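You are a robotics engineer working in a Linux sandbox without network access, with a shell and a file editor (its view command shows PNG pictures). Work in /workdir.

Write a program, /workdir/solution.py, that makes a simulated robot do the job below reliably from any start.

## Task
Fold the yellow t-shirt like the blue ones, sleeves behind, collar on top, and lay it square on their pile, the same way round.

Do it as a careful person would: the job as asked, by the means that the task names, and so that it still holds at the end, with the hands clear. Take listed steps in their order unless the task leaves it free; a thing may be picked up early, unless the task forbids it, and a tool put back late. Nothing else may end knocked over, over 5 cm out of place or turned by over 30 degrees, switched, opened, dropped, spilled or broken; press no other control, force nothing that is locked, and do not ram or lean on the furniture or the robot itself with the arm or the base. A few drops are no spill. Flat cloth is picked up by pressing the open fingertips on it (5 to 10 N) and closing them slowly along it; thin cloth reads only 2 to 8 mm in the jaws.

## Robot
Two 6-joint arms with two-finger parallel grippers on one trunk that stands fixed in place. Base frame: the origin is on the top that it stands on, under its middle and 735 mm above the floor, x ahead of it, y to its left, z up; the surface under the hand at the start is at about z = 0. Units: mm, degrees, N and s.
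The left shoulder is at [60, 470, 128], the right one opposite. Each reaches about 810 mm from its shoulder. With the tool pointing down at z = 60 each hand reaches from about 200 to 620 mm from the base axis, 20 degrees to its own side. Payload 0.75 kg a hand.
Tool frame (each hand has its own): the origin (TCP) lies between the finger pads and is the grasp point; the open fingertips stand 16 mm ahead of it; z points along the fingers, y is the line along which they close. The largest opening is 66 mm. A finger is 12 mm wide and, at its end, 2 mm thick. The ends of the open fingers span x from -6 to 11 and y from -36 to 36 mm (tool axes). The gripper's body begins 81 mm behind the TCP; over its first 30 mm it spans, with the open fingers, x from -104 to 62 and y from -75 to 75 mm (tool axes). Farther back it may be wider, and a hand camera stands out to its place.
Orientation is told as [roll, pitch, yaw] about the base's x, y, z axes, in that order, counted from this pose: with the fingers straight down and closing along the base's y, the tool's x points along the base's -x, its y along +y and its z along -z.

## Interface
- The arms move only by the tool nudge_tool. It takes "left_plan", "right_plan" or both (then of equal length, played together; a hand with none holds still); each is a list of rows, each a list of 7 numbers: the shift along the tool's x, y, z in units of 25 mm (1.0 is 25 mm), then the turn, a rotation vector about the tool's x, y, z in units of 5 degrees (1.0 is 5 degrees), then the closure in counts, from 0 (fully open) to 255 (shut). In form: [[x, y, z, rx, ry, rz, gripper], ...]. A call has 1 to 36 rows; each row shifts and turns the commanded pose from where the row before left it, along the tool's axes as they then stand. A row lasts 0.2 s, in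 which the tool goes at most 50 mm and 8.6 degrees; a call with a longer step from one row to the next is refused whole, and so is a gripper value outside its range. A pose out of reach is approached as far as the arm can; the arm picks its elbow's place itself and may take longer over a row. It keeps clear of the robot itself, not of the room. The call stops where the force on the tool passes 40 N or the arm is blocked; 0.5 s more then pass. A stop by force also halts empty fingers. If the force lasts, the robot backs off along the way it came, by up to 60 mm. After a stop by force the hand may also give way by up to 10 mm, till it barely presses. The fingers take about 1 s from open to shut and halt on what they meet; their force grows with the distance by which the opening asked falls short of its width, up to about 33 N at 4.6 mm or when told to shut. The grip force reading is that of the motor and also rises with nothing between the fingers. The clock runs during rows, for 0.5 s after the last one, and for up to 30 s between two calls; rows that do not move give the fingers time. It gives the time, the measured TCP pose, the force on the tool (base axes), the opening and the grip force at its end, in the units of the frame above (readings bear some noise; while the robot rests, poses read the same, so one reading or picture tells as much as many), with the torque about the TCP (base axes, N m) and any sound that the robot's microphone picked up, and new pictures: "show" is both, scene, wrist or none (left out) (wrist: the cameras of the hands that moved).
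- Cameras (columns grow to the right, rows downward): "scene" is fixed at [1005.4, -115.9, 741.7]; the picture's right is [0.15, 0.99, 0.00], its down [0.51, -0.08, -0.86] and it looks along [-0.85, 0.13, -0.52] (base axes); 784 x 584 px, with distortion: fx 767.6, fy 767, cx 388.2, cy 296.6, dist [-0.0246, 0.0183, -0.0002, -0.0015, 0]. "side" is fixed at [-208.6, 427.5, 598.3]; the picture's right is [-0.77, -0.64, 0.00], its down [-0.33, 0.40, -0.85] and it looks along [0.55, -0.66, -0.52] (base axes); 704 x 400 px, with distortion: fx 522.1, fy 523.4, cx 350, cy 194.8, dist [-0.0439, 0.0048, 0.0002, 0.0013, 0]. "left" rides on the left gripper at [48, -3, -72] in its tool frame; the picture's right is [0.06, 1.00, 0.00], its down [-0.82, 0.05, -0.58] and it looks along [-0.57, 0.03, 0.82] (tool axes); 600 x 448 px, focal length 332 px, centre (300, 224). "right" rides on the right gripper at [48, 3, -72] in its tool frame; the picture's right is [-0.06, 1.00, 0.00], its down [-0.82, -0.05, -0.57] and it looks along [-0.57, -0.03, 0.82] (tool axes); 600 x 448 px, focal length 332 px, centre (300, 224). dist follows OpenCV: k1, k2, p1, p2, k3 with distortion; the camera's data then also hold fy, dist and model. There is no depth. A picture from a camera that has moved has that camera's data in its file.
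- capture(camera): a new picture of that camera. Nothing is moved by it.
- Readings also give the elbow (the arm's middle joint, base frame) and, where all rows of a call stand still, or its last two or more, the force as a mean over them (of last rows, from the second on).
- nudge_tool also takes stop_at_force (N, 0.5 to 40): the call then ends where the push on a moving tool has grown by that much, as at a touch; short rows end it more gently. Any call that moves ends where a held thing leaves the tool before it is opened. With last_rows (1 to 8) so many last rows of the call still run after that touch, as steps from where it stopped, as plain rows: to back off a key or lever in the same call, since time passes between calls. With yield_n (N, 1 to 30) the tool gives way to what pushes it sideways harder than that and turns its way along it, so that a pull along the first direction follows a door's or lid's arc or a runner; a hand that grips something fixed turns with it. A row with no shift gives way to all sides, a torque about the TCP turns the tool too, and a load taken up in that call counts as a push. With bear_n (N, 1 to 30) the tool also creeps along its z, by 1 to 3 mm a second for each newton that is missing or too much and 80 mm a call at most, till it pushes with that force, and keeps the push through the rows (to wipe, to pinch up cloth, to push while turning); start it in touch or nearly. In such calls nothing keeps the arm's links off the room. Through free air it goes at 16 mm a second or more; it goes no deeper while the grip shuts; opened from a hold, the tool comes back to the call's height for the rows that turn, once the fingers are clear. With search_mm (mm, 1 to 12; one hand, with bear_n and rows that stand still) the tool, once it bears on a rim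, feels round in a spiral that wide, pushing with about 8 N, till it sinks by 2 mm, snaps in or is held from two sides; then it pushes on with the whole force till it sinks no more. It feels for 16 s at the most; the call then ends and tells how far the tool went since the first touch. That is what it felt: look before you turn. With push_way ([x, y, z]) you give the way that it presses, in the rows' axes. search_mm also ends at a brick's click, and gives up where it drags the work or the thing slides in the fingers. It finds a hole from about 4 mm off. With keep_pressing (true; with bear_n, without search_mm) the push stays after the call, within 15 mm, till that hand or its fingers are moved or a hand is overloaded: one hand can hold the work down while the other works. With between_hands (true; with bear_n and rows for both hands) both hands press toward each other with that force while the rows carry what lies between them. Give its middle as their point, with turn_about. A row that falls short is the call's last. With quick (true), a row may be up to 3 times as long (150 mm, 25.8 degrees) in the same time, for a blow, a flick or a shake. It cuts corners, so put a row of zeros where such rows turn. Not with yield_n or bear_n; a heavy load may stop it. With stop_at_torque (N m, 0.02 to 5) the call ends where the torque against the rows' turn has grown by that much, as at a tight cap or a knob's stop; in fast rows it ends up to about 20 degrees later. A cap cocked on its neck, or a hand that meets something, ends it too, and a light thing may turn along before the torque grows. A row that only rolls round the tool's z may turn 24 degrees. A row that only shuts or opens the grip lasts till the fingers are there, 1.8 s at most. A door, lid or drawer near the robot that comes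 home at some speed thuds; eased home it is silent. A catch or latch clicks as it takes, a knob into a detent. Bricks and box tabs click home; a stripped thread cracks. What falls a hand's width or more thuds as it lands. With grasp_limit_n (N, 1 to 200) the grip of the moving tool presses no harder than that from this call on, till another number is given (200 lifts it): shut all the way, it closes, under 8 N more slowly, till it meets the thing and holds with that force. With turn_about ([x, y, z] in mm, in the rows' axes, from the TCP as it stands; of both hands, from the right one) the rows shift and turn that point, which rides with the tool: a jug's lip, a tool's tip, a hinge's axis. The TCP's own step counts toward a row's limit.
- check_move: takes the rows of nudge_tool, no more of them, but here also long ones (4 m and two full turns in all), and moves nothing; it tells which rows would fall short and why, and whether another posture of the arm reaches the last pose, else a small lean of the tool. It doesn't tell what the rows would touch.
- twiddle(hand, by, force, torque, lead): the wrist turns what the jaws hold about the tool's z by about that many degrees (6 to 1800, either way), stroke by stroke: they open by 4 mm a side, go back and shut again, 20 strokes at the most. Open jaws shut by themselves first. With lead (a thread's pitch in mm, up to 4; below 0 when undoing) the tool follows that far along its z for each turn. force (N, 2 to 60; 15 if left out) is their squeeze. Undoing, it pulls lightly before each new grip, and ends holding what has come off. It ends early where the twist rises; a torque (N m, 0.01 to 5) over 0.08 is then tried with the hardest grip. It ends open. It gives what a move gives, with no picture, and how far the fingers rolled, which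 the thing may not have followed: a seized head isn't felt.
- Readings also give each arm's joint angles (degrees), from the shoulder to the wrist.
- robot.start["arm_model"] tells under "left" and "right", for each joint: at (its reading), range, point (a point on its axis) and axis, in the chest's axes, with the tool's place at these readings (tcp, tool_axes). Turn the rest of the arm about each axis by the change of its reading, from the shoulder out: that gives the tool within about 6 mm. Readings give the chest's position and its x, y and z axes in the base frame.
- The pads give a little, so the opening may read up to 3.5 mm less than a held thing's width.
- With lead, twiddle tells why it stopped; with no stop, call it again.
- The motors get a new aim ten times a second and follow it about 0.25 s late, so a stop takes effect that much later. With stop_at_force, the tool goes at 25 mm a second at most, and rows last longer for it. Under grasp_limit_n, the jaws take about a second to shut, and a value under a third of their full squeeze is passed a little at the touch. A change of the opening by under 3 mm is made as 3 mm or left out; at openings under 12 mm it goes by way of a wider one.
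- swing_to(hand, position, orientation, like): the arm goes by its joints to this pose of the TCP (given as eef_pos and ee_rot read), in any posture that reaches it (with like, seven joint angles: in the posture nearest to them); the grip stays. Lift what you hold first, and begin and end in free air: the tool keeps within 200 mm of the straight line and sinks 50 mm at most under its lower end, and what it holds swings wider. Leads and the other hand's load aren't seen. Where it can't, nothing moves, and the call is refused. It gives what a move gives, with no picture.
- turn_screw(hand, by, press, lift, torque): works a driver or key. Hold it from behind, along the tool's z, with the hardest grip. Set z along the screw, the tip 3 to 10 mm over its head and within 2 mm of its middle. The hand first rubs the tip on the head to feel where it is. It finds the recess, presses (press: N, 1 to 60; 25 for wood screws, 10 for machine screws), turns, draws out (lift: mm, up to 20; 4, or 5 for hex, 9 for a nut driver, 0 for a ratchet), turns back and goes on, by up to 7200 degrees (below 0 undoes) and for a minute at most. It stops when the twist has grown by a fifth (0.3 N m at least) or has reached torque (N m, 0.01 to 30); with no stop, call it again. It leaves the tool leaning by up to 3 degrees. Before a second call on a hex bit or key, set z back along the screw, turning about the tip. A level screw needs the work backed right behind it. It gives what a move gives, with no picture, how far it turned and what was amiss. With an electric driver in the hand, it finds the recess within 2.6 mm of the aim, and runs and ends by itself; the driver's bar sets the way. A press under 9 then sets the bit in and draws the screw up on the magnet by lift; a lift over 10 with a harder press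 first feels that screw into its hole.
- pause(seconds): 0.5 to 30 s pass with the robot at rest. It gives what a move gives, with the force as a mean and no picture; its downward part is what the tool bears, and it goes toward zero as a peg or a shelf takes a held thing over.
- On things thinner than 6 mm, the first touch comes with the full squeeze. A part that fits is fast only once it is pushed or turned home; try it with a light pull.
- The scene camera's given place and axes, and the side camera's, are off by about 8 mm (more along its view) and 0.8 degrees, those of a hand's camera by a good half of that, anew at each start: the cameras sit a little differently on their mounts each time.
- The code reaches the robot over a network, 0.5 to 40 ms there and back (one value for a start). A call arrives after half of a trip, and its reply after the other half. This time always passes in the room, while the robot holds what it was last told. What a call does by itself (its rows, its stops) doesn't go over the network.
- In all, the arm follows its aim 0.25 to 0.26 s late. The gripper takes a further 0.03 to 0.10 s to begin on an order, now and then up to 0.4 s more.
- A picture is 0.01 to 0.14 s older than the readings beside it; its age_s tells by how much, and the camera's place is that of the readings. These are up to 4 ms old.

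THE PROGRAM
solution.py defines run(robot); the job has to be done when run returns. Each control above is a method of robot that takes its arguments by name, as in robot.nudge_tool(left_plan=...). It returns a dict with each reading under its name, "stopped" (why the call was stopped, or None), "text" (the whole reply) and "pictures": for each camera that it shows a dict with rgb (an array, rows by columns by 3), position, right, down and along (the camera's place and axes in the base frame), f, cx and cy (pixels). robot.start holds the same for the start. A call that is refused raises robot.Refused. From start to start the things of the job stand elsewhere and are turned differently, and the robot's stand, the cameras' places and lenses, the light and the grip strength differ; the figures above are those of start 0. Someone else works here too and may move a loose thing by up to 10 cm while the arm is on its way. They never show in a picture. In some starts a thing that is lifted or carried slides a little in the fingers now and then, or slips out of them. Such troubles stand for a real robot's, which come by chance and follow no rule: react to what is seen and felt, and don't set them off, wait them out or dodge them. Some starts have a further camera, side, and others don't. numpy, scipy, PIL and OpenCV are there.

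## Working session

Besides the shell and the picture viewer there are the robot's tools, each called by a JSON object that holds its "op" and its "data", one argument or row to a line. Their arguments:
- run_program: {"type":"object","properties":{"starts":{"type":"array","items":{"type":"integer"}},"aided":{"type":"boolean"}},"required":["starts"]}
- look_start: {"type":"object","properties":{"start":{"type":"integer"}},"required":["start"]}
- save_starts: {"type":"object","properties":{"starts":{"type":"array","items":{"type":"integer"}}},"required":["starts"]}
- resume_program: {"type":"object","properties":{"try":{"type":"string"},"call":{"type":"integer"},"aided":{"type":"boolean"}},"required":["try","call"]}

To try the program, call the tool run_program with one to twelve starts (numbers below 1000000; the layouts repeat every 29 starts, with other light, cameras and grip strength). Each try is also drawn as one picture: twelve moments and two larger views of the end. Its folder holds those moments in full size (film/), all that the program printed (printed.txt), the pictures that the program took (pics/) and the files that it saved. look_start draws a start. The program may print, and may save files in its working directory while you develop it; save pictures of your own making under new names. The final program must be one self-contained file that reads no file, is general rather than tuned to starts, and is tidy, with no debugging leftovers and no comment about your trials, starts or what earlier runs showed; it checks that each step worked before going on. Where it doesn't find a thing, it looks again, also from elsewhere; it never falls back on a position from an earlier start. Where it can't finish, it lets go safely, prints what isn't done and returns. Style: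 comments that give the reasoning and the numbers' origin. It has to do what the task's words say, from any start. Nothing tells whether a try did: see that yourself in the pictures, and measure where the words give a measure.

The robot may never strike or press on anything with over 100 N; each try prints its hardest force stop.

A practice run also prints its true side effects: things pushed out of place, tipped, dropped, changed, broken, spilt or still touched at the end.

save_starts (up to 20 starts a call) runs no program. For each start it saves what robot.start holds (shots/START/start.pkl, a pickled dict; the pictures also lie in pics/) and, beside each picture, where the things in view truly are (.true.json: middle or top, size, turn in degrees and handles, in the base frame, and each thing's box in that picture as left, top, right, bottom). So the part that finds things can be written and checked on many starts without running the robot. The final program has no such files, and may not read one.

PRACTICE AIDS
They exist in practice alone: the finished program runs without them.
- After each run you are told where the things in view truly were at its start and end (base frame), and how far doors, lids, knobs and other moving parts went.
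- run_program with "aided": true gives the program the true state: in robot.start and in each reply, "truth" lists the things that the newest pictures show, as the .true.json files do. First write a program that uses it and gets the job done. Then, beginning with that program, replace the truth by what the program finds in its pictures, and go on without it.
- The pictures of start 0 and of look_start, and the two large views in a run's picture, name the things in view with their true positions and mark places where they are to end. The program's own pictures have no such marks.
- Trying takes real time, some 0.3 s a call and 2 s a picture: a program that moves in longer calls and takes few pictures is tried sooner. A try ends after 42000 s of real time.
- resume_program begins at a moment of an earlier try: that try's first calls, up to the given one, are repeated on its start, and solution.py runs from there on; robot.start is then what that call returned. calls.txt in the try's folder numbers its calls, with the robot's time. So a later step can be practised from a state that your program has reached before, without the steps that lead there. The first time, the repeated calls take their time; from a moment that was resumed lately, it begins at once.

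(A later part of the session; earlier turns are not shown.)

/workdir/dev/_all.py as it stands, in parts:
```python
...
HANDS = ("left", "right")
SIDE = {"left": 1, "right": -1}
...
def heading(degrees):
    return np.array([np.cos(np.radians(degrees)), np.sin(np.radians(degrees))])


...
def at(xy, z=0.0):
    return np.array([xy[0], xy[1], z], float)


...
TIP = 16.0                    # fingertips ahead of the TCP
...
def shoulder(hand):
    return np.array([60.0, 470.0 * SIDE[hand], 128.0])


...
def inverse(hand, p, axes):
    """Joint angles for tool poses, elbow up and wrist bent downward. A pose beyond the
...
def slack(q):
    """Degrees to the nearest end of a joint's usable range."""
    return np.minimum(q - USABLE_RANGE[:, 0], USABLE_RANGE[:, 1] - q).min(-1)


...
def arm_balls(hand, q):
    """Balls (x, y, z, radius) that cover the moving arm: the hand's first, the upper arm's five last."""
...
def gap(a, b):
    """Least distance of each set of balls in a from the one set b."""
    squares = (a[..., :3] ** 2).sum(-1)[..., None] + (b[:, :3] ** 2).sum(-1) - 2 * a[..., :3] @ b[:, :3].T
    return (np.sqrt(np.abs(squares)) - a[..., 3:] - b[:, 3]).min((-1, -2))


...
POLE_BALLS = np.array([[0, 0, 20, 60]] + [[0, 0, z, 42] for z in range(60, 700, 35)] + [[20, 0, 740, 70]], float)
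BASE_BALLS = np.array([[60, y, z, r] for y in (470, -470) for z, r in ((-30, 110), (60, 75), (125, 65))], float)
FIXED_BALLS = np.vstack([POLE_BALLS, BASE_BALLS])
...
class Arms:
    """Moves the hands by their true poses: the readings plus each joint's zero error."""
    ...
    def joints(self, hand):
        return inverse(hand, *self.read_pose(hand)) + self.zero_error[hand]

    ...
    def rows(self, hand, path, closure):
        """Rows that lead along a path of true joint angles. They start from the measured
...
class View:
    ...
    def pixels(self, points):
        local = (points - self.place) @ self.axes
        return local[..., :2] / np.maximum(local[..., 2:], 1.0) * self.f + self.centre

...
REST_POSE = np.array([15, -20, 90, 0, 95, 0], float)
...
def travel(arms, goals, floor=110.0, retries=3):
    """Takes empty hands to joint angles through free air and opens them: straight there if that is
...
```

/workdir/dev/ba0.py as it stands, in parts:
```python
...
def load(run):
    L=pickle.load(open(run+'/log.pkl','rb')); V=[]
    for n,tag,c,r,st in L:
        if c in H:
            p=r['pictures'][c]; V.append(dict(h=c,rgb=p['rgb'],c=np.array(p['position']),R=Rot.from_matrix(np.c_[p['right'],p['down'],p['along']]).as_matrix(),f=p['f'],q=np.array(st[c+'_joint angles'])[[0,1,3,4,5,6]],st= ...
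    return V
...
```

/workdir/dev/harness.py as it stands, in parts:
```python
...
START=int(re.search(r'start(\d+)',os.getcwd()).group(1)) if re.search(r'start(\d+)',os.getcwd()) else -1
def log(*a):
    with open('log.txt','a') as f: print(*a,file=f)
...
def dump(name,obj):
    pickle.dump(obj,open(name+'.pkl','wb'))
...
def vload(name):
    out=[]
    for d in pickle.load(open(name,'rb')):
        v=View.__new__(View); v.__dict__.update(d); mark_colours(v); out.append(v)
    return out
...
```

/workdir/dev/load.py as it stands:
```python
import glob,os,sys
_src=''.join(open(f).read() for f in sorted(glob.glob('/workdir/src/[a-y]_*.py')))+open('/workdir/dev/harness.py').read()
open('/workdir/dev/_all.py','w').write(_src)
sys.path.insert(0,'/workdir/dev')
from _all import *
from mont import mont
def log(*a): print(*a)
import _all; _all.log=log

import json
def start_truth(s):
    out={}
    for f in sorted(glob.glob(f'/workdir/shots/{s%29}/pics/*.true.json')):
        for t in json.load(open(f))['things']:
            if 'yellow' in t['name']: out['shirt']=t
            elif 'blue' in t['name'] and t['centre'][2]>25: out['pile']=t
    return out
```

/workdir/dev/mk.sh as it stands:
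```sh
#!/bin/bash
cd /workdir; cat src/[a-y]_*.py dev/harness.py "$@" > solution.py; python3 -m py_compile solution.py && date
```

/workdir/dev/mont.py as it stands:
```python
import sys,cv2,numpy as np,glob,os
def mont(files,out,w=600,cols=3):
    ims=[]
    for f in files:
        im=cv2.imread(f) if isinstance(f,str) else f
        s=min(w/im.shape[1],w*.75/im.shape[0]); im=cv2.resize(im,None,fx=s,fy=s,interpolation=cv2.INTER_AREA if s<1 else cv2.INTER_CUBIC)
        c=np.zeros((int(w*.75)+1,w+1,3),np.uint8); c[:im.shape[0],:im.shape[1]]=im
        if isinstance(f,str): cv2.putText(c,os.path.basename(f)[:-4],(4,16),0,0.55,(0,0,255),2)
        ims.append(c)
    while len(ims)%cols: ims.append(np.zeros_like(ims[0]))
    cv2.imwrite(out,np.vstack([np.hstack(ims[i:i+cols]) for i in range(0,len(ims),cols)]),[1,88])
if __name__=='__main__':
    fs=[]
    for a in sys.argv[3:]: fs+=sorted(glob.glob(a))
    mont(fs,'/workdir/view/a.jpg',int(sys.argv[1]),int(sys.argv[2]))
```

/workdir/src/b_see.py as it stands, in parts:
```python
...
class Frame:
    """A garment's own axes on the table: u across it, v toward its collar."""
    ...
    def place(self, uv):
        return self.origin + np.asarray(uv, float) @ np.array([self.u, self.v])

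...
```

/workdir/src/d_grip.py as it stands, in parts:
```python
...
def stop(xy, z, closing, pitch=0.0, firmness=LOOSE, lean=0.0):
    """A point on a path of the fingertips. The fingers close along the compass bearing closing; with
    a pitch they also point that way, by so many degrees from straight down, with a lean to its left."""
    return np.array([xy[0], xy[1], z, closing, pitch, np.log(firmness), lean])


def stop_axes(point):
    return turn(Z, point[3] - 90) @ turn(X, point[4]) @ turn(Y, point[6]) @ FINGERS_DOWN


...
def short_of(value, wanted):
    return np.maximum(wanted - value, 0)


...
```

```bash
cd /workdir; for s in 0 1 4 11 13 15 19 24; do echo "== $s"; grep -v "^  c\|^LOOK\|^p[0-9] call" runs/020_start$s/log.txt | cut -c1-210; done; grep "^  c" runs/020_start4/log.txt | tail -22 | cut -c1-200
```

```text
== 0
PILE [ 269. -324.] 35 187.3633710679858 224.74272963056762 34.0 [[-54.0, -680.0], [664.0, 604.0]]
TRUE [([271, -322, 31], 35, 0), ([274, -322, 10], 34, 0)]
Traceback (most recent call last):
  File "solution.py", line 1460, in run
    end=push(bench,f,room,judge); snap(robot,f'p{k}',('scene',))
  File "solution.py", line 1359, in push
    plan.follow(bench.arms, -3, step=15.0)
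    ~~~~~~~~~~~^^^^^^^^^^^^^^^^^^^^^^^^^^^
  File "solution.py", line 812, in follow
    raise Trouble("a hand could not follow its path")
<run_path>.Trouble: a hand could not follow its path

== 1
PILE [320. 443.] 173 188.29156194230325 224.6203264923901 34.0 [[-158.0, -600.0], [556.0, 696.0]]
TRUE [([315, 444, 31], 172, 0), ([313, 446, 10], 171, 0)]
PUSH [319. 445.] 173 -> [335. 267.] 158 seen [285. 299.] 161 TRUE [([281, 299, 31], 160, 0), ([279, 301, 10], 159, 0)]
PUSH [285. 299.] 161 -> [341. 438.] 176 seen [323. 428.] 175 TRUE [([318, 425, 31], 174, 0), ([316, 426, 10], 173, 0)]
PUSH [323. 428.] 175 -> [321. 443.] 175 seen [321. 436.] 177 TRUE [([317, 433, 31], 176, 0), ([314, 435, 10], 175, 0)]
== 4
PILE [337. 466.] 144 187.31989760518007 226.24302255113815 34.0 [[-216.0, -582.0], [508.0, 676.0]]
TRUE [([321, 482, 31], 145, 0), ([320, 485, 10], 144, 0)]
PUSH [336. 469.] 144 -> [325. 290.] 169 seen [273. 312.] 170 TRUE [([266, 323, 31], 172, 0), ([264, 323, 10], 171, 0)]
PUSH [273. 312.] 170 -> [340. 477.] 145 seen [341. 473.] 144 TRUE [([323, 489, 31], 145, 0), ([321, 490, 10], 145, 0)]
== 11
PILE [287. 374.] -156 187.78787769364 222.68546489321324 34.0 [[-214.0, -640.0], [506.0, 700.0]]
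TRUE [([286, 370, 31], -157, 0), ([283, 371, 10], -158, 0)]
PUSH [285. 376.] -155 -> [232. 136.] 170 seen [306. 135.] 173 TRUE [([305, 135, 31], 172, 0), ([302, 135, 10], 171, 0)]
PUSH [306. 135.] 173 -> [230. 262.] -152 seen [259. 283.] -156 TRUE [([258, 279, 31], -157, 0), ([256, 278, 10], -158, 0)]
PUSH [259. 283.] -156 -> [317. 339.] -156 seen [330. 331.] -156 TRUE [([331, 326, 31], -157, 0), ([329, 325, 10], -158, 0)]
== 13
PILE [ 148. -236.] 25 187.24336146937833 219.94882299588073 34.0 [[-54.0, -596.0], [662.0, 682.0]]
TRUE [([152, -234, 31], 24, 0), ([156, -235, 10], 23, 0)]
Traceback (most recent call last):
  File "solution.py", line 1460, in run
    end=push(bench,f,room,judge); snap(robot,f'p{k}',('scene',))
  File "solution.py", line 1357, in push
    plan.follow(bench.arms, 2)
    ~~~~~~~~~~~^^^^^^^^^^^^^^^
  File "solution.py", line 812, in follow
    raise Trouble("a hand could not follow its path")
<run_path>.Trouble: a hand could not follow its path

== 15
PILE [395. 416.] -150 189.1743911316583 224.37831770091333 34.0 [[-164.0, -596.0], [558.0, 714.0]]
TRUE [([394, 415, 31], -151, 0), ([391, 416, 10], -152, 0)]
PUSH [392. 417.] -150 -> [391. 241.] 170 seen [419. 253.] 173 TRUE [([418, 255, 31], 172, 0), ([417, 255, 10], 171, 0)]
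PUSH [419. 253.] 173 -> [386. 427.] -152 seen [390. 420.] -153 TRUE [([392, 419, 31], -154, 0), ([393, 419, 10], -155, 0)]
== 19
PILE [382. 393.] -178 187.67865607635224 226.16094829201364 28.0 [[-212.0, -580.0], [506.0, 682.0]]
TRUE [([380, 393, 31], -179, 0), ([377, 396, 10], -180, 0)]
PUSH [381. 395.] -178 -> [366. 247.] 167 seen [370. 258.] 170 TRUE [([367, 258, 31], 169, 0), ([365, 258, 10], 168, 0)]
PUSH [370. 258.] 170 -> [338. 378.] 180 seen [381. 370.] 178 TRUE [([378, 368, 31], 177, 0), ([376, 369, 10], 176, 0)]
PUSH [381. 370.] 178 -> [381. 395.] -177 seen [379. 379.] -178 TRUE [([378, 376, 31], -180, 0), ([376, 377, 10], 179, 0)]
== 24
PILE [ 136. -227.] -2 188.50990039177844 222.38342098280202 37.0 [[-110.0, -596.0], [608.0, 682.0]]
TRUE [([140, -228, 31], -4, 0), ([142, -231, 10], -5, 0)]
Traceback (most recent call last):
  File "solution.py", line 1460, in run
    end=push(bench,f,room,judge); snap(robot,f'p{k}',('scene',))
  File "solution.py", line 1359, in push
    plan.follow(bench.arms, -3, step=15.0)
    ~~~~~~~~~~~^^^^^^^^^^^^^^^^^^^^^^^^^^^
  File "solution.py", line 812, in follow
    raise Trouble("a hand could not follow its path")
<run_path>.Trouble: a hand could not follow its path

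  c1 t=6.2 (+6.2 sim, 4 real) 27  l:[253, 171, 403] F[0, -1, -4] w66.0 r:[243, -154, 424] F[2, 5, 6] w66.0 
  c4 t=8.0 (+1.8 sim, 1 real) 6  l:[345, 295, 380] F[-3, 3, -4] w66.0 r:[346, -275, 388] F[-4, -5, -7] w66.0 
  c7 t=16.5 (+8.5 sim, 6 real) 33  l:[330, 330, 360] F[-7, 1, -9] w66.0 r:[344, -394, 341] F[6, 3, 6] w66.0 
  c9 t=18.1 (+1.6 sim, 1 real) 5  l:[331, 464, 361] F[8, 3, 5] w66.0 r:[344, -394, 341] F[3, 0, -2] w66.0 
  c11 t=23.7 (+5.6 sim, 4 real) 25  l:[319, 624, 359] F[-7, -2, -8] w66.0 
  c13 t=30.1 (+6.4 sim, 5 real) 24  l:[252, 170, 401] F[2, -5, 4] w66.0 r:[239, -154, 424] F[-2, -6, -6] w66.0 
  c16 t=31.9 (+1.8 sim, 1 real) 6  l:[344, 294, 380] F[0, -1, 4] w66.0 r:[349, -270, 388] F[-4, -5, -7] w66.0 
  c19 t=37.8 (+5.9 sim, 4 real) 20  l:[359, 625, 147] F[1, 1, 4] w66.0 r:[347, -393, 342] F[7, 2, 6] w66.0 
  c20 t=39.5 (+1.7 sim, 2 real) 6  l:[358, 616, 24] F[1, 2, 4] w66.0 
  c21 t=43.7 (+4.2 sim, 5 real) 18  l:[286, 418, 22] F[6, 3, 0] w66.0 
  c22 t=45.6 (+1.9 sim, 2 real) 7  l:[288, 451, 138] F[1, 0, -5] w66.0 
  c24 t=51.2 (+5.6 sim, 4 real) 24  l:[253, 170, 406] F[-2, 7, -7] w66.0 r:[241, -156, 423] F[-1, -4, -3] w66.0 
  c27 t=53.2 (+2.0 sim, 2 real) 6  l:[347, 292, 378] F[-1, 0, -1] w66.0 r:[348, -269, 387] F[-3, -6, -7] w66.0 
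  c30 t=59.0 (+5.8 sim, 4 real) 20  l:[244, 197, 145] F[1, -1, 4] w66.0 r:[345, -393, 342] F[6, 3, 6] w66.0 
  c31 t=60.8 (+1.8 sim, 4 real) 6  l:[238, 200, 25] F[0, -2, 3] w66.0 
  c32 t=61.5 (+0.7 sim, 10 real) 1  l:[240, 202, 23] F[1, -3, 3] w66.0 
  c33 t=65.7 (+4.2 sim, 16 real) 18  l:[259, 414, 22] F[4, -5, -2] w66.0 
  c34 t=67.6 (+1.9 sim, 2 real) 7  l:[241, 388, 138] F[1, 0, -5] w66.0 
  c36 t=73.1 (+5.5 sim, 4 real) 24  l:[252, 173, 412] F[-2, 6, -8] w66.0 r:[242, -156, 424] F[-1, -6, -7] w66.0 
  c39 t=74.9 (+1.8 sim, 1 real) 6  l:[345, 292, 379] F[0, 0, 4] w66.0 r:[348, -271, 387] F[-4, -5, -7] w66.0 
```

```bash
cd /workdir && for s in 0 13 24; do grep "^  c" runs/020_start$s/log.txt | tail -6 | cut -c1-300; tail -3 runs/020_start$s/calls.txt | cut -c1-400; echo; done; python3 - <<'E'
import sys; sys.path.insert(0,'/workdir/dev')
from load import *
ims=[]
for s in (4,19,0):
    vs=vload(f'/workdir/runs/020_start{s}/v_pile.pkl'); t=start_truth(s)['pile']; F=Frame(t['centre'][:2],heading(t['yaw']+90))
    for v in vs:
        im=v.rgb[...,::-1].copy()
        for z in (42,0):
            pts=v.pixels(np.c_[F.place([(-94,-114),(94,-114),(94,114),(-94,114)]),[z]*4]); cv2.polylines(im,[np.int32(pts)],True,(0,0,255) if z else (0,255,0),1)
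        ims.append(cv2.resize(im,(480,358)))
    print(s,[x.round(1) for x in pickle.load(open(f'/workdir/cal/{s}.pkl','rb'))[0].values()])
cv2.imwrite('/workdir/view/a.jpg',np.vstack([np.hstack(ims[i:i+3]) for i in (0,3,6)]))
E
```

```text
  c20 t=37.3 (+1.7 sim, 2 real) 6  r:[301, -473, 26] F[1, -1, 4] w66.0 
  c21 t=38.0 (+0.7 sim, 1 real) 1  r:[299, -472, 23] F[1, -1, 4] w66.0 
  c22 t=40.1 (+2.1 sim, 2 real) 10  r:[221, -397, 21] F[7, -2, -3] w66.0 ["right hand out of reach, approached as far as the arm can: row 8 (row 8: the arm would meet the robot's body; short by 5.0 mm and 1.0 degrees)"]
  c23 t=40.9 (+0.8 sim, 1 real) 3  r:[221, -397, 21] F[7, -2, -2] w66.0 ["right hand out of reach, approached as far as the arm can: row 1 (row 1: the arm would meet the robot's body; short by 10.0 mm and 3.0 degrees)"]
  c24 t=41.6 (+0.7 sim, 1 real) 3  r:[221, -397, 21] F[7, -2, -2] w66.0 ["right hand out of reach, approached as far as the arm can: row 1 (row 1: the arm would meet the robot's body; short by 10.0 mm and 3.0 degrees)"]
  c25 t=42.3 (+0.7 sim, 1 real) 3  r:[221, -397, 21] F[7, -1, -2] w66.0 ["right hand out of reach, approached as far as the arm can: row 1 (row 1: the arm would meet the robot's body; short by 9.0 mm and 3.0 degrees)"]
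23 40.9 s nudge_tool
24 41.6 s nudge_tool
25 42.3 s nudge_tool

  c16 t=29.4 (+1.8 sim, 1 real) 6  l:[343, 280, 379] F[-4, 5, -5] w65.9 r:[343, -284, 393] F[1, 0, 4] w65.9 
  c19 t=35.3 (+5.9 sim, 4 real) 20  l:[335, 397, 338] F[7, -2, 8] w65.9 r:[24, -314, 148] F[-4, 4, 4] w65.9 
  c20 t=36.6 (+1.3 sim, 1 real) 6  r:[22, -310, 86] F[-1, 1, 7] w65.7 ["right hand out of reach, approached as far as the arm can: row 4 (row 4: the arm would meet the robot's body; short by 15.0 mm and 5.0 degrees)"]
  c21 t=37.3 (+0.7 sim, 1 real) 3  r:[22, -310, 86] F[0, 2, 7] w65.7 ["right hand out of reach, approached as far as the arm can: row 1 (row 1: the arm would meet the robot's body; short by 17.0 mm and 5.0 degrees)"]
  c22 t=38.1 (+0.8 sim, 1 real) 3  r:[22, -310, 86] F[0, 3, 8] w65.7 ["right hand out of reach, approached as far as the arm can: row 1 (row 1: the arm would meet the robot's body; short by 16.0 mm and 5.0 degrees)"]
  c23 t=38.8 (+0.7 sim, 1 real) 3  r:[22, -310, 86] F[-1, 2, 7] w65.7 ["right hand out of reach, approached as far as the arm can: row 1 (row 1: the arm would meet the robot's body; short by 16.0 mm and 5.0 degrees)"]
21 37.3 s nudge_tool
22 38.1 s nudge_tool
23 38.8 s nudge_tool

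  c13 t=27.8 (+7.8 sim, 5 real) 30  l:[236, 160, 416] F[-2, 6, -8] w65.9 r:[243, -158, 415] F[3, 6, 7] w65.9 
  c16 t=29.7 (+1.9 sim, 1 real) 6  l:[346, 272, 380] F[-5, 6, -9] w65.9 r:[343, -285, 384] F[0, 0, 2] w65.9 
  c19 t=36.0 (+6.3 sim, 4 real) 22  l:[339, 392, 341] F[6, -2, 8] w65.9 r:[-15, -260, 140] F[-5, 7, 2] w65.9 
  c20 t=37.7 (+1.7 sim, 2 real) 6  r:[-12, -261, 28] F[-1, 1, 5] w65.9 
  c21 t=38.4 (+0.7 sim, 1 real) 1  r:[-11, -262, 24] F[-2, 1, 4] w65.9 
  c22 t=45.9 (+7.5 sim, 10 real) 34  r:[256, -234, 20] F[3, 5, -1] w65.9 ['stopped in row 34 (right hand): the force on the tool passed its limit at 40 N (the readings are from after the stop); the commanded pose is now the m']
20 37.7 s nudge_tool
21 38.4 s nudge_tool
22 45.9 s nudge_tool

4 [array([ 2.2, -0.3, -0.6, -0.3, -2.3,  0.4]), array([-0.9,  0.1,  0.1,  0.9,  2.1,  0.9])]
19 [array([-0.4,  0.7,  0.1,  0.8,  0.2,  0.2]), array([ 0.8,  0.2,  0. , -2.5,  0.1,  0.8])]
0 [array([-0.4, -0.6, -0.2, -0.6,  0.9, -2.8]), array([-0.9, -0.3,  0.4,  2.2, -0.8,  2. ])]
```

View /workdir/view/a.jpg

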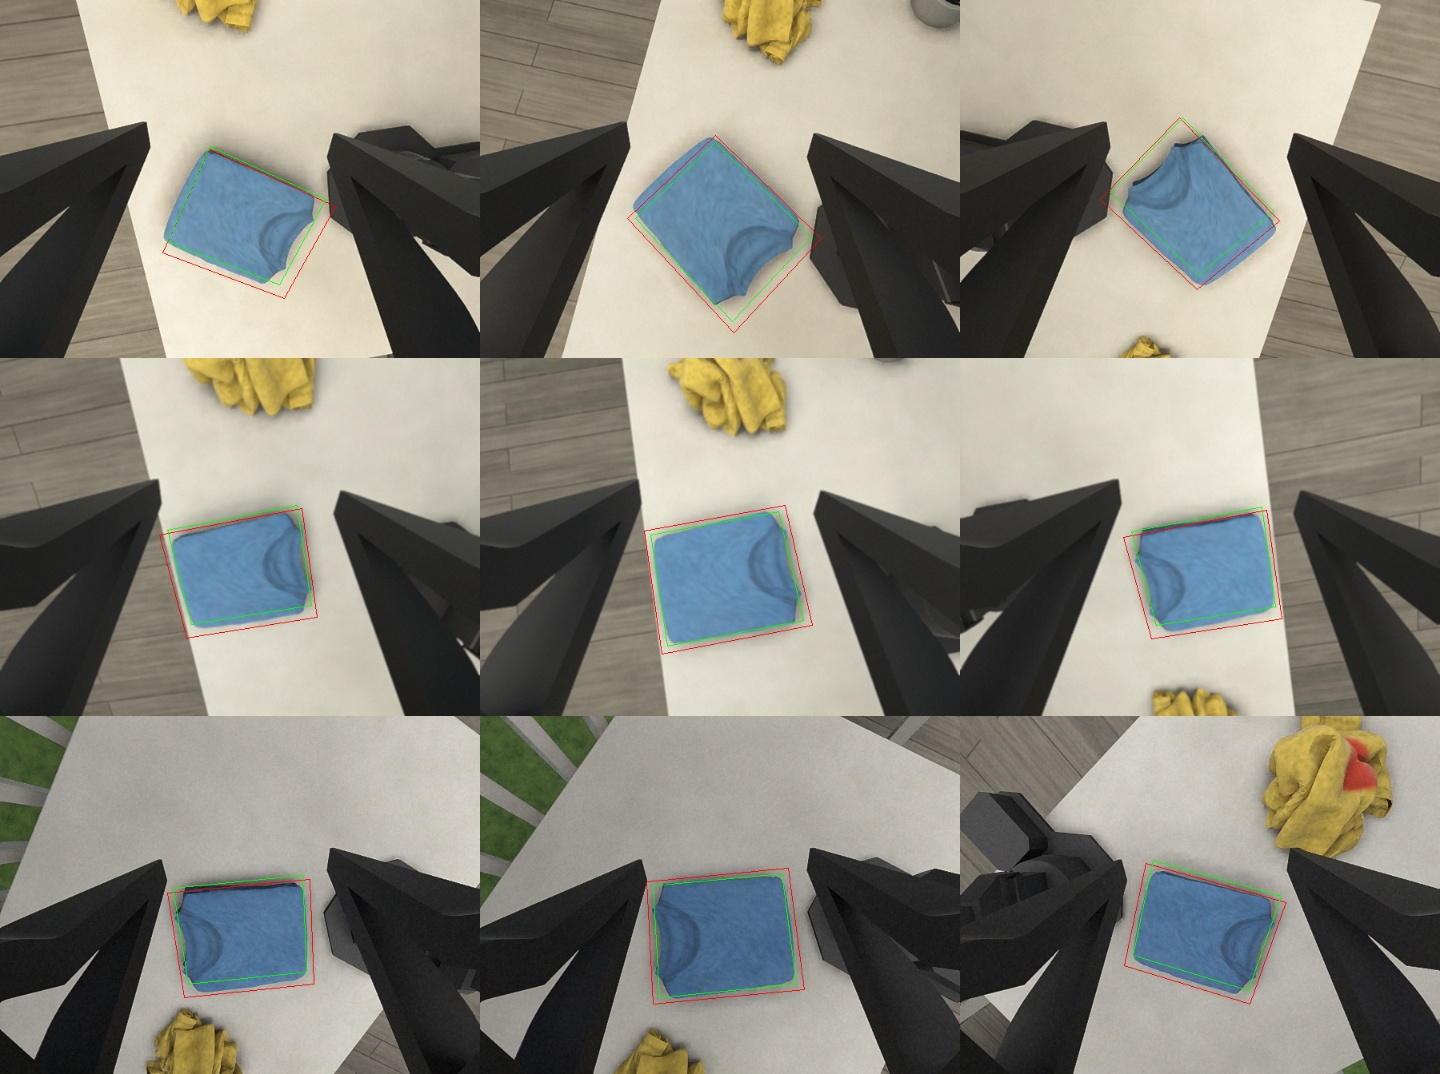

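```bash
cd /workdir && head -c 1200 runs/014_start0/log.txt; cat > dev/e13.py <<'E'
def run(robot):
    arms=Arms(robot); rng=np.random.default_rng(START); travel(arms,{h:REST_POSE for h in HANDS}); out=[]; t0=time.time()
    while len(out)<450 and time.time()-t0<500:
        h=HANDS[len(out)%2]; pole=START%2
        c=np.zeros(2) if pole else shoulder(h)[:2]; a=rng.uniform(-100,100)*(1 if pole else 1.2)+(0 if pole else -45*SIDE[h]); out_=heading(a)
        z=rng.choice([5,15,40,100,rng.uniform(100,450)]); r=rng.uniform(50,130) if pole else rng.uniform(90,210)
        axes=stop_axes(stop((0,0),0,rng.uniform(-180,180),rng.normal(0,22),1,rng.normal(0,22)))
        qs=np.array([inverse(h,at(c+out_*(r+d),z)-TIP*axes[:,2],axes) for d in np.linspace(90,0,16)])
        if slack(qs).min()<3 or np.abs(np.diff(qs,axis=0)).max()>20: continue
        g=gap(arm_balls(h,qs)[:,:-5],FIXED_BALLS)
        if g[0]<55 or g[-1]>35: continue
        q0=arms.joints(h); lead=np.linspace(q0,qs[0],13)[1:-1]
        if gap(arm_balls(h,lead)[:,:-5],FIXED_BALLS).min()<45: continue
        try: res=robot.check_move(**{h+'_plan':arms.rows(h,list(lead)+list(qs),0)})
        except robot.Refused as e: log('refused',e); continue
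        if len(out)<3: log(res)
        out.append((h,qs,res['text']))
    dump('probe',out)
E
bash dev/mk.sh dev/e13.py
```

```text
right hand would fall short: row 25, 26, 27, 28, 29, 30, 31, 32, 33, 34, 35 (row 25: the arm would meet the robot's body; short by 4.0 mm and 0.0 degrees; no clear posture reaches the last pose from here)
right hand would fall short: row 30, 31, 32, 33, 34, 35 (row 30: the arm would meet the robot's body; short by 5.0 mm and 0.0 degrees; no clear posture reaches the last pose from here)
right hand would fall short: row 1, 2, 3, 4, 5, 6, 7, 8, 9, 10, 11, 12, 13, 14, 15, 16, 17, 18, 19, 20, 21, 22, 23, 24, 25, 26, 27, 28, 29, 30, 31, 32, 33, 34, 35 (row 1: joint 6 at its end (1 is at the shoulder); short by 97.0 mm and 27.0 degrees; no clear posture reaches the last pose from here)
left hand would fall short: row 25, 26, 27, 28, 29, 30, 31, 32, 33, 34, 35 (row 25: the arm would meet the robot's body; short by 7.0 mm and 0.0 degrees; no clear posture reaches the last pose from here)
left hand would fall short: row 1, 2, 3, 4, 5, 6, 7, 8, 9, 10, 11, 12, 13, 14, 15, 16, 17, 18, 19, 20, 21, 22, 23, 24, 25, 26, 27, 28, 29, 30, 31, 32, 33, 34, 35 (row 1: joint 6 at its end (1 is at the shoulder); short by 97.0 mm and 42.0 degrees; no clear posture reaches the last pose from here)
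right hanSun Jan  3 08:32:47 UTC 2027
```

{"op": "run_program", "data": {
  "starts": [0,1],
  "aided": true
}}

```text
start 0: the program ran to its end; ended at 8 s after 451 calls; force stops 0; side effects: none; picture: runs/021_start0/film.png
truly, at the start (base frame, mm): yellow t-shirt middle [210.0, -41.0, 31.0], its own corners (two of the hem, then the upper outer ends) [[180.0, -57.0, 8.0], [206.0, -60.0, 1.0], [280.0, -119.0, 1.0], [169.0, 54.0, 2.0]], the middle of its top edge [251.0, -18.0, 2.0], 21% lying open; folded blue t-shirt middle [271.0, -322.0, 31.0], turned -55.0 degrees; folded blue t-shirt middle [274.0, -322.0, 10.0], turned -56.0 degrees
truly, at the end (base frame, mm): yellow t-shirt middle [210.0, -41.0, 31.0], its own corners (two of the hem, then the upper outer ends) [[180.0, -57.0, 8.0], [206.0, -60.0, 1.0], [280.0, -119.0, 1.0], [169.0, 54.0, 2.0]], the middle of its top edge [251.0, -18.0, 2.0], 21% lying open; folded blue t-shirt middle [271.0, -322.0, 31.0], turned -55.0 degrees; folded blue t-shirt middle [274.0, -322.0, 10.0], turned -56.0 degrees

start 1: the program ran to its end; ended at 13 s after 451 calls; force stops 0; side effects: none; picture: runs/021_start1/film.png
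truly, at the start (base frame, mm): yellow t-shirt middle [304.0, 53.0, 31.0], its own corners (two of the hem, then the upper outer ends) [[338.0, 52.0, 8.0], [316.0, 68.0, 1.0], [278.0, 153.0, 1.0], [295.0, -51.0, 2.0]], the middle of its top edge [257.0, 51.0, 2.0], 21% lying open; folded blue t-shirt middle [315.0, 444.0, 31.0], turned 82.0 degrees; folded blue t-shirt middle [313.0, 446.0, 10.0], turned 81.0 degrees
truly, at the end (base frame, mm): yellow t-shirt middle [304.0, 53.0, 31.0], its own corners (two of the hem, then the upper outer ends) [[338.0, 52.0, 8.0], [316.0, 68.0, 1.0], [278.0, 153.0, 1.0], [295.0, -51.0, 2.0]], the middle of its top edge [257.0, 51.0, 2.0], 21% lying open; folded blue t-shirt middle [315.0, 444.0, 31.0], turned 82.0 degrees; folded blue t-shirt middle [313.0, 446.0, 10.0], turned 81.0 degrees
```

```bash
cd /workdir && head -c 1500 runs/021_start0/log.txt; python3 - <<'E'
import pickle,re,collections
for s in (0,1):
    d=pickle.load(open(f'/workdir/runs/021_start{s}/probe.pkl','rb')); print(len(d))
    print(collections.Counter(re.sub(r'[-\d.]+','N',t)[:110] for _,_,t in d).most_common(5))
E
```

```text
{'stopped': None, 'text': "left hand would fall short: row 22, 23, 24, 25, 26, 27 (row 22: the arm would meet the robot's body; short by 6.0 mm and 0.0 degrees; no clear posture reaches the last pose from here)", 'left hand would fall short': "row 22, 23, 24, 25, 26, 27 (row 22: the arm would meet the robot's body; short by 6.0 mm and 0.0 degrees; no clear posture reaches the last pose from here)", 'truth': [{'name': 'yellow t-shirt', 'centre': [210.0, -41.0, 31.0], 'corners': [[102.0, 21.0, 19.0], [125.0, -75.0, 74.0], [295.0, -135.0, 2.0], [287.0, 30.0, 5.0]], 'top_z': 101.0, 'own_corners': [[180.0, -57.0, 8.0], [206.0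, -60.0, 1.0], [280.0, -119.0, 1.0], [169.0, 54.0, 2.0]], 'lies_open': 0.21, 'neck': [251.0, -18.0, 2.0]}, {'name': 'folded blue t-shirt', 'centre': [271.0, -322.0, 31.0], 'size': [189.0, 229.0, 21.0], 'yaw': -55.0, 'tilt': 0, 'foot_top_z': [21.0, 42.0]}, {'name': 'folded blue t-shirt', 'centre': [274.0, -322.0, 10.0], 'size': [189.0, 229.0, 21.0], 'yaw': -56.0, 'tilt': 0, 'foot_top_z': [0.0, 21.0]}], 'pictures': {}}
{'stopped': None, 'text': 'every row is in reach', 'every row is in reach': '', 'truth': [{'name': 'yellow t-shirt', 'centre': [210.0, -41.0, 31.0], 'corners': [[102.0, 21.0, 19.0], [125.0, -75.0, 74.0], [295.0, -135.0, 2.0], [287.0, 30.0, 5.0]], 'top_z': 101.0, 'own_corners': [[180.0, -57.0, 8.0], [206.0, -60.0, 1.0], [280.0, -119.0, 1.0], [169.0, 54.0, 2.0]], 'lies_open': 0.21, 'neck': [251.0, -18.0, 2.0]}, {'name': 'folded blue t-shirt', 'centr450
[('every row is in reach', 171), ("right hand would fall short: row N, N (row N: the arm would meet the robot's body; short by N mm and N degrees", 22), ("left hand would fall short: row N, N, N (row N: the arm would meet the robot's body; short by N mm and N degre", 18), ("right hand would fall short: row N, N, N, N (row N: the arm would meet the robot's body; short by N mm and N d", 17), ("left hand would fall short: row N, N, N, N, N, N (row N: the arm would meet the robot's body; short by N mm an", 16)]
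450
[('every row is in reach', 385), ("right hand would fall short: row N, N, N, N (row N: the arm would meet the robot's body; short by N mm and N d", 11), ("right hand would fall short: row N, N (row N: the arm would meet the robot's body; short by N mm and N degrees", 8), ("left hand would fall short: row N (row N: the arm would meet the robot's body; short by N mm and N degrees; no", 8), ("left hand would fall short: row N, N (row N: the arm would meet the robot's body; short by N mm and N degrees;", 8)]
```

```bash
cd /workdir && cat > /tmp/t7.py <<'E'
import sys; sys.path.insert(0,'/workdir/dev')
from load import *
from scipy.optimize import minimize
D={}
for s in (0,1):
    bad=[];ok=[]
    for h,qs,t in pickle.load(open(f'/workdir/runs/021_start{s}/probe.pkl','rb')):
        m=re.search(r"\(row (\d+): the arm would meet",t); flip=np.array([1,SIDE[h],1,1])
        if m and int(m.group(1))>12: k=int(m.group(1))-12; bad.append(arm_balls(h,qs[k])[:-5]*flip); ok.append(arm_balls(h,qs[k-1])[:-5]*flip)
        elif 'every' in t: ok.append(arm_balls(h,qs[-1])[:-5]*flip)
    D[s]=np.array(bad),np.array(ok); F=BASE_BALLS if s==0 else POLE_BALLS
    print(s,len(bad),len(ok),'gap at first refusal',np.percentile(gap(D[s][0],F),[0,10,50,90,97,100]).round(),'allowed',np.percentile(gap(D[s][1],F),[0,10,50,90]).round())
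    print(' w/o fingertip ball',np.percentile(gap(D[s][0][:,1:],F),[0,10,50,90,97,100]).round())
bad,ok=D[0]
def balls(x): return np.array([[60+x[0+3*i],470+x[1+3*i],z,x[2+3*i]] for i,z in enumerate((-30,60,125,190))])
def loss(x):
    g=gap(bad[:,1:],balls(x)); return (np.where(g>0,8,1)*g**2).mean()+ (short_of(gap(ok[:,1:],balls(x)),0)**2).mean()*.5
r=minimize(loss,[0,0,110,0,0,85,0,0,80,0,0,60],method='Powell'); print(balls(r.x).round(),np.percentile(gap(bad[:,1:],balls(r.x)),[0,10,50,90,97,100]).round())
def b2(x): return np.array([[60,470,z,r] for z,r in zip((-30,60,125),x)])
r=minimize(lambda x:(np.where(gap(bad[:,1:],b2(x))>0,8,1)*gap(bad[:,1:],b2(x))**2).mean(),[110,80,70],method='Powell'); print(r.x,np.percentile(gap(bad[:,1:],b2(r.x)),[0,10,50,90,97,100]).round())
g=gap(bad[:,1:],b2(r.x))
for i in np.argsort(-g)[:10]: print(round(g[i]),(bad[i,0,:3]-[60,470,0]).round(),(bad[i,9,:3]-[60,470,0]).round())
E
python3 /tmp/t7.py
```

```text
0 264 435 gap at first refusal [-31.   9.  29.  42.  52.  92.] allowed [-27.   8.  29.  45.]
 w/o fingertip ball [-31.  10.  33.  48.  60.  92.]
1 65 450 gap at first refusal [-25. -20.   1.   8.  11.  13.] allowed [-32. -17.   4.  25.]
 w/o fingertip ball [-25. -18.   3.  21.  27.  34.]
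[[ 55. 471. -30. 164.]
 [-52. 477.  60. 100.]
 [ 78. 462. 125.  72.]
 [ 36. 468. 190.  -2.]] [-61. -24.  -6.   6.  11.  29.]
[164.6  80.  101.8] [-68. -30. -11.   4.  15.  55.]
55 [-227.  -68.  119.] [-170. -120.  299.]
37 [-164. -173.   35.] [-162. -124.  224.]
35 [-144. -147.   25.] [-215. -139.  206.]
31 [-209.  -41.  114.] [-188.  100.  247.]
22 [-139. -116.   32.] [-246. -129.  195.]
19 [-141.  -75.  121.] [-136.  -94.  315.]
18 [ -51. -129.  117.] [-162. -161.  275.]
18 [-218. -165.   34.] [-188.  -89.  211.]
15 [-137.  -63.  120.] [-136. -128.  303.]
14 [-177. -101.   60.] [-156. -170.  241.]
```

```bash
cd /workdir && for s in 4 8 11 20; do echo "== $s"; grep -B8 "PINCH.*: 0\.[0-9]" runs/019_start$s/log.txt | grep -v UNLIKE | cut -c1-150 | tail -16; done; echo; for s in 3 8 13 26; do echo "== $s"; grep "^LOOK\|^PULL\|^FIT\|^LOOSE\|^PLAN\|^TROUBLE\|Trouble" runs/019_start$s/log.txt | sed 's/\[\[\[.*//; s/array//g; s/ (0..s)//' | tr '\n' '|' | cut -c1-2300; echo; done
```

```text
== 4
  c92 t=176.6 (+7.4 sim, 4 real) 25  l:[377, 231, 121] F[1, -2, 4] w66.0 r:[99, 119, 123] F[-2, -15, -1] w66.0 
  c95 t=178.2 (+1.6 sim, 1 real) 4  l:[377, 228, 47] F[2, 0, 4] w34.1 r:[90, 127, 56] F[1, 2, 3] w34.1 
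  c96 t=178.9 (+0.7 sim, 4 real) 1  l:[375, 227, 26] F[2, -1, 4] w34.1 r:[90, 123, 30] F[0, 2, 5] w34.1 
  c97 t=179.7 (+0.8 sim, 6 real) 1  l:[376, 225, 18] F[1, 0, 13] w33.5 r:[90, 124, 24] F[2, 12, 12] w34.1 
  c98 t=180.6 (+0.9 sim, 9 real) 2 {'bear_n': 6.0} l:[376, 225, 18] F[0, 1, 9] w33.5 r:[90, 124, 24] F[1, -1, 10] w34.1 
  c99 t=182.1 (+1.5 sim, 12 real) 1 {'bear_n': 6.0} l:[375, 224, 18] F[2, -1, 10] w2.5 r:[90, 124, 22] F[2, 11, 11] w0.0 
PINCH {'right': 0.0, 'left': 2.5}
--
  c108 t=200.8 (+7.4 sim, 4 real) 25  l:[386, 220, 125] F[1, -1, 4] w65.4 r:[98, 126, 123] F[-2, -16, -3] w66.0 
  c111 t=202.2 (+1.4 sim, 1 real) 3  l:[383, 222, 47] F[1, 0, 4] w39.4 r:[90, 134, 56] F[0, 0, 4] w39.1 
  c112 t=202.9 (+0.7 sim, 3 real) 1  l:[382, 220, 27] F[1, -1, 4] w39.4 r:[90, 130, 28] F[1, 5, 3] w39.1 
  c113 t=203.6 (+0.7 sim, 7 real) 1  l:[383, 218, 19] F[1, -1, 12] w39.1 r:[90, 132, 24] F[2, 7, 9] w39.1 
  c114 t=204.6 (+1.0 sim, 8 real) 2 {'bear_n': 6.0} l:[383, 217, 19] F[-1, 1, 9] w39.1 r:[90, 132, 24] F[0, 4, 8] w39.1 
  c115 t=206.1 (+1.5 sim, 16 real) 1 {'bear_n': 6.0} l:[381, 214, 18] F[2, -2, 8] w3.7 r:[90, 132, 22] F[1, 5, 9] w0.0 
PINCH {'right': 0.0, 'left': 3.7}
== 8
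PLAN 9 {'right': array([ 109., -189.])}
  c108 t=196.7 (+6.4 sim, 3 real) 23  l:[337, 403, 339] F[6, -2, 6] w66.0 r:[108, -190, 131] F[1, 2, 3] w66.0 
  c110 t=198.0 (+1.3 sim, 1 real) 3  r:[104, -189, 56] F[0, 1, 3] w34.1 
  c111 t=198.7 (+0.7 sim, 2 real) 1  r:[104, -187, 34] F[1, 2, 3] w34.1 
  c112 t=199.5 (+0.8 sim, 5 real) 1  r:[105, -186, 22] F[0, 1, 8] w33.8 
  c113 t=200.4 (+0.9 sim, 6 real) 2 {'bear_n': 6.0} r:[105, -186, 22] F[-1, -1, 9] w33.8 
  c114 t=201.8 (+1.4 sim, 10 real) 1 {'bear_n': 6.0} r:[105, -184, 22] F[-1, 1, 12] w0.7 
PINCH {'right': 0.7}
== 11
  c71 t=134.4 (+1.7 sim, 1 real) 4  l:[386, 199, 51] F[0, -1, 4] w33.6 r:[96, 141, 54] F[-2, -20, -2] w34.0 
  c72 t=135.1 (+0.7 sim, 3 real) 1  l:[386, 198, 29] F[2, 0, 4] w33.6 r:[96, 136, 21] F[2, 27, 2] w33.9 
  c73 t=135.8 (+0.7 sim, 6 real) 1  l:[384, 198, 26] F[3, -3, 2] w33.6 r:[98, 134, 22] F[1, 9, -4] w34.0 
  c74 t=136.6 (+0.8 sim, 5 real) 1  l:[383, 199, 26] F[-2, 3, -2] w33.6 r:[99, 136, 30] F[0, 2, -6] w34.0 
  c75 t=137.2 (+0.6 sim, 5 real) 1  l:[385, 197, 23] F[-1, 1, 3] w33.6 r:[99, 141, 32] F[2, 21, 0] w34.0 
  c76 t=138.2 (+1.0 sim, 6 real) 2 {'bear_n': 6.0} l:[388, 195, 19] F[0, 0, 5] w33.6 r:[99, 142, 30] F[1, 17, 0] w34.0 
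  c77 t=139.5 (+1.3 sim, 13 real) 1 {'bear_n': 6.0} l:[388, 194, 19] F[1, 0, 11] w3.0 r:[99, 142, 31] F[0, -7, 0] w0.0 
PINCH {'right': 0.0, 'left': 3.0}
== 20
  c113 t=203.0 (+1.6 sim, 1 real) 4  l:[80, 45, 52] F[-2, 7, 0] w33.9 r:[82, -62, 55] F[1, 0, 4] w33.9 ["left hand out of reach, approached as far as 
  c114 t=204.0 (+1.0 sim, 5 real) 2  l:[80, 40, 32] F[0, 8, 1] w33.9 r:[76, -65, 28] F[-1, -8, 1] w33.9 
  c115 t=204.7 (+0.7 sim, 6 real) 1  l:[82, 38, 31] F[0, 5, 2] w33.9 r:[78, -59, 33] F[-1, -8, 1] w33.9 
  c116 t=205.4 (+0.7 sim, 5 real) 1  l:[82, 36, 24] F[0, 0, 5] w33.9 r:[79, -56, 26] F[0, -4, 4] w33.9 
  c117 t=206.4 (+1.0 sim, 8 real) 2 {'bear_n': 6.0} l:[82, 35, 21] F[-1, 5, 9] w33.9 r:[80, -54, 25] F[-2, -8, 9] w33.9 
  c118 t=207.9 (+1.5 sim, 15 real) 1 {'bear_n': 6.0} l:[83, 34, 20] F[0, 8, 11] w0.0 r:[83, -51, 24] F[0, -8, 11] w1.9 
PINCH {'right': 1.9, 'left': 0.0}

== 3
LOOK 1 open_out call 18 area 316 print 51 block 158 201 [ 93. 108.  89. 123.] 0.75 |FIT_FLAT [-34. 295.] -34 104.5|PLAN 78 {'left': ([ 43., 232.]), 'right': ([226., 104.])}|PULL_TAUT 441|LOOK 2 open_out call 47 area 960 print 29 block 260 325 [149. 221. 135. 246.] 0.72 |FIT_FLAT [240. -73.] 83 29.0|PLAN 61 {'left': ([454., 174.]), 'right': ([334., -72.])}|PULL_TAUT 327|LOOK 3 open_out call 72 area 1307 print 0 block 305 411 [194. 226. 211. 211.] 0.74 |FIT_FLAT [525. 124.] -176 8.2|PLAN 82 {'left': ([501., 270.]), 'right': ([519.,  11.])}|PULL_TAUT 312|LOOK 4 open_out call 96 area 1348 print 0 block 314 407 [199. 226. 198. 210.] 0.78 |FIT_FLAT [536.  86.] 177 4.9|LOOSE_ENDS [[-187.0, 316.0], [-146.0, 26.0]]|PLAN 76 {'left': ([211., -87.]), 'right': ([504., -59.])}|LOOK 5 fold_side call 117 area 1008 print 0 block 237 419 [163. 223. 122. 215.] 0.81 |FIT_FLAT [541. 105.] -179 6.1|LOOSE_ENDS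 []|LOOSE_ENDS [[185.0, 304.0], [143.0, 19.0]]|PLAN 4 {'left': ([235., 287.])}|LOOK 6 fold_side call 134 area 773 print 0 block 180 410 [ 94. 213. 154. 216.] 0.73 |FIT_FLAT [537. 130.] -174 6.0|LOOSE_ENDS [[132.0, 46.0]]|PLAN 6 {'left': ([477., 256.])}|LOOK 7 fold_side call 152 area 717 print 0 block 177 410 [ 93. 213.  92. 215.] 0.9 |FIT_FLAT [537. 133.] -174 5.3|LOOSE_ENDS []|PLAN 122 {'right': ([523.,  74.]), 'left': ([524., 177.])}|LOOK 8 fold_in_half call 175 area 374 print 0 block 185 202 [ 95. 110.  95. 104.] 0.92 |PLAN 53 {'right': ([310.,  24.]), 'left': ([295., 169.])}|LOOK 9 turn_over call 195 area 468 print 74 block 213 218 [118. 113. 119. 118.] 0.85 |PLAN 26 {'right': ([192., -56.])}|LOOK 10 stack call 220 area 516 print 127 block 225 232 [118. 122. 123. 122.] 0.88 |LOOK 11 run call 226 area 463 print 85 block 214 216 [119. 119. 110. 113.] 0.87 |

== 8
LOOK 1 open_out call 18 area 295 print 57 block 159 183 [ 89. 129.  92. 102.] 0.71 |FIT_FLAT [ 399. -399.] 100 107.7|PLAN 44 {'left': ([346., -82.]), 'right': ([ 425., -289.])}|PULL_TAUT 435|LOOK 2 open_out call 47 area 948 print 33 block 255 323 [132. 244. 141. 234.] 0.72 |FIT_FLAT [383.  78.] -85 28.9|PLAN 66 {'left': ([296.,  56.]), 'right': ([ 231., -206.])}|PULL_TAUT 313|LOOK 3 open_out call 70 area 1378 print 0 block 316 411 [208. 211. 205. 223.] 0.77 |FIT_FLAT [ 80. -60.] 3 3.6|LOOSE_ENDS [[-198.0, 303.0], [-144.0, 26.0]]|PLAN 55 {'left': ([371., 156.]), 'right': ([97., 86.])}|LOOK 4 fold_side call 89 area 1058 print 0 block 238 425 [120. 214. 166. 224.] 0.84 |FIT_FLAT [ 75. -62.] 3 3.8|LOOSE_ENDS []|LOOSE_ENDS [[189.0, 309.0], [150.0, 17.0]]|PLAN 9 {'right': ([ 392., -237.])}|LOOK 5 fold_side call 107 area 782 print 0 block 175 427 [ 90. 214. 139. 225.] 0.78 |FIT_FLAT [ 78. -62.] 5 4.2|LOOSE_ENDS [[129.0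, 20.0]]|PLAN 9 {'right': ([ 109., -189.])}|TROUBLE Trouble('a pinch came up empty') ['fold_side', 'pinch2', 'pinch']|LOOK 6 fold_side call 122 area 783 print 0 block 175 426 [ 91. 214. 140. 225.] 0.77 |FIT_FLAT [ 78. -77.] 6 4.0|LOOSE_ENDS [[129.0, 53.0]]|PLAN 4 {'right': ([ 145., -200.])}|LOOK 7 fold_side call 139 area 751 print 0 block 175 426 [ 90. 225.  90. 215.] 0.95 |FIT_FLAT [ 78. -76.] 6 4.0|LOOSE_ENDS []|PLAN 294 {'left': ([ 76., -13.]), 'right': ([  96., -136.])}|TROUBLE Trouble('a hand could not follow its path') ['until_done', 'act', 'pinch2', 'pinch', 'follow']|LOOK 8 fold_in_half call 157 area 735 print 0 block 175 418 [ 91. 219.  90. 211.] 0.95 |PLAN 281 {'left': ([ 81., -14.]), 'right': ([ 103., -136.])}|TROUBLE Trouble('a hand could not follow its path') ['until_done', 'act', 'pinch2', 'pinch', 'follow']|LOOK 9 fold_in_half call 175 area 736 print 0 block 175 418 [ 91. 211.  90. 218.] 0.95 |PLAN 227 {'left': ([ 85., -12.]), 'right': ([ 104., -135.])}|TROUBLE Trouble('a hand could not follow its path') ['until_done', 'act', 'pinch2', 'pinch', 'follow']|LOOK 10 fold_in_half call 191 area 736 print 0 block 174 418 [ 90. 211.  91. 219.] 0.95 |    raise Trouble(failure)|<run_path>.Trouble: the hem could not be picked up|

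== 13
LOOK 1 open_out call 18 area 312 print 58 block 162 196 [ 92. 123.  88. 105.] 0.76 |FIT_FLAT [ 17. 324.] -59 105.3|PLAN 49 {'left': ([ 57., 235.]), 'right': ([173.,  46.])}|PULL_TAUT 428|LOOK 2 open_out call 45 area 915 print 44 block 256 318 [133. 207. 141. 245.] 0.74 |FIT_FLAT [ 396. -130.] 62 30.7|PLAN 57 {'left': ([369., 189.]), 'right': ([316., -68.])}|PULL_TAUT 301|LOOK 3 open_out call 70 area 1254 print 0 block 299 409 [168. 234. 196. 207.] 0.78 |FIT_FLAT [570.  29.] 167 8.7|PLAN 75 {'left': ([582., 158.]), 'right': ([522., -95.])}|PULL_TAUT 303|LOOK 4 open_out call 96 area 1254 print 0 block 299 418 [171. 231. 190. 213.] 0.78 |FIT_FLAT [550.  50.] 171 8.6|LOOSE_ENDS [[-177.0, 293.0], [-142.0, 27.0]]|PLAN 56 {'left': ([232., -77.]), 'right': ([500., -86.])}|LOOK 5 fold_side call 116 area 1014 print 0 block 236 426 [154. 227. 124. 222.] 0.81 |FIT_FLAT [551.  50.] 173 7.9|LOOSE_ENDS []|LOOSE_ENDS [[177.0, 310.0], [149.0, 13.0]]|PLAN 3 {'left': ([266., 265.])}|LOOK 6 fold_side call 133 area 787 print 0 block 184 430 [108. 223.  98. 226.] 0.85 |FIT_FLAT [549.  48.] 172 6.7|LOOSE_ENDS [[121.0, 14.0]]|PLAN 12 {'left': ([553., 170.])}|LOOK 7 fold_side call 151 area 744 print 0 block 172 433 [ 97. 221.  89. 229.] 0.89 |FIT_FLAT [553.  78.] 177 8.1|LOOSE_ENDS []|PLAN 96 {'right': ([547.,   3.]), 'left': ([564., 101.])}|LOOK 8 fold_in_half call 174 area 390 print 0 block 183 210 [105. 111.  95. 112.] 0.88 |PLAN 56 {'right': ([321.,   6.]), 'left': ([335., 138.])}|LOOK 9 turn_over call 196 area 487 print 76 block 214 232 [124. 121. 114. 124.] 0.84 |PLAN 26 {'right': ([195., -44.])}|LOOK 10 stack call 218 area 537 print 117 block 221 241 [127. 125. 117. 129.] 0.86 |LOOK 11 run call 224 area 482 print 86 block 214 225 [118. 115. 113. 124.] 0.87 |

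== 26
LOOK 1 open_out call 18 area 312 print 54 block 159 199 [ 90. 122.  87. 107.] 0.77 |FIT_FLAT [-34. 304.] -44 104.9|PLAN 88 {'left': ([ 31., 228.]), 'right': ([187.,  69.])}|PULL_TAUT 439|LOOK 2 open_out call 46 area 905 print 32 block 258 318 [150. 181. 133. 252.] 0.74 |FIT_FLAT [236.  28.] 79 33.6|PLAN 105 {'left': ([451., 276.]), 'right': ([340.,  31.])}|PULL_TAUT 307|LOOK 3 open_out call 69 area 1348 print 0 block 316 413 [195. 210. 183. 225.] 0.82 |FIT_FLAT [558.  45.] 154 3.5|LOOSE_ENDS [[-190.0, 309.0], [-147.0, 23.0]]|PLAN 90 {'left': ([197.,  11.]), 'right': ([472., -76.])}|LOOK 4 fold_side call 87 area 965 print 0 block 224 423 [141. 224. 115. 215.] 0.86 |FIT_FLAT [564.  47.] 155 2.6|LOOSE_ENDS []|LOOSE_ENDS [[170.0, 322.0], [150.0, 18.0]]|PLAN 3 {'left': ([346., 339.])}|LOOK 5 fold_side call 104 area 725 print 0 block 161 419 [139. 221.  82. 211.] 0.76 |FIT_FLAT [564.  46.] 157 1.9|LOOSE_ENDS [[152.0, 47.0]]|PLAN 11 {'left': ([582., 203.])}|LOOK 6 fold_side call 121 area 745 print 0 block 164 419 [138. 222.  86. 210.] 0.77 |FIT_FLAT [565.  48.] 157 2.0|LOOSE_ENDS [[154.0, 47.0]]|PLAN 11 {'left': ([584., 208.])}|LOOK 7 fold_side call 139 area 678 print 0 block 160 423 [ 84. 212.  88. 221.] 0.91 |FIT_FLAT [566.  46.] 156 2.3|LOOSE_ENDS []|    raise Trouble(failure)|<run_path>.Trouble: the sides are not folded straight|
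```

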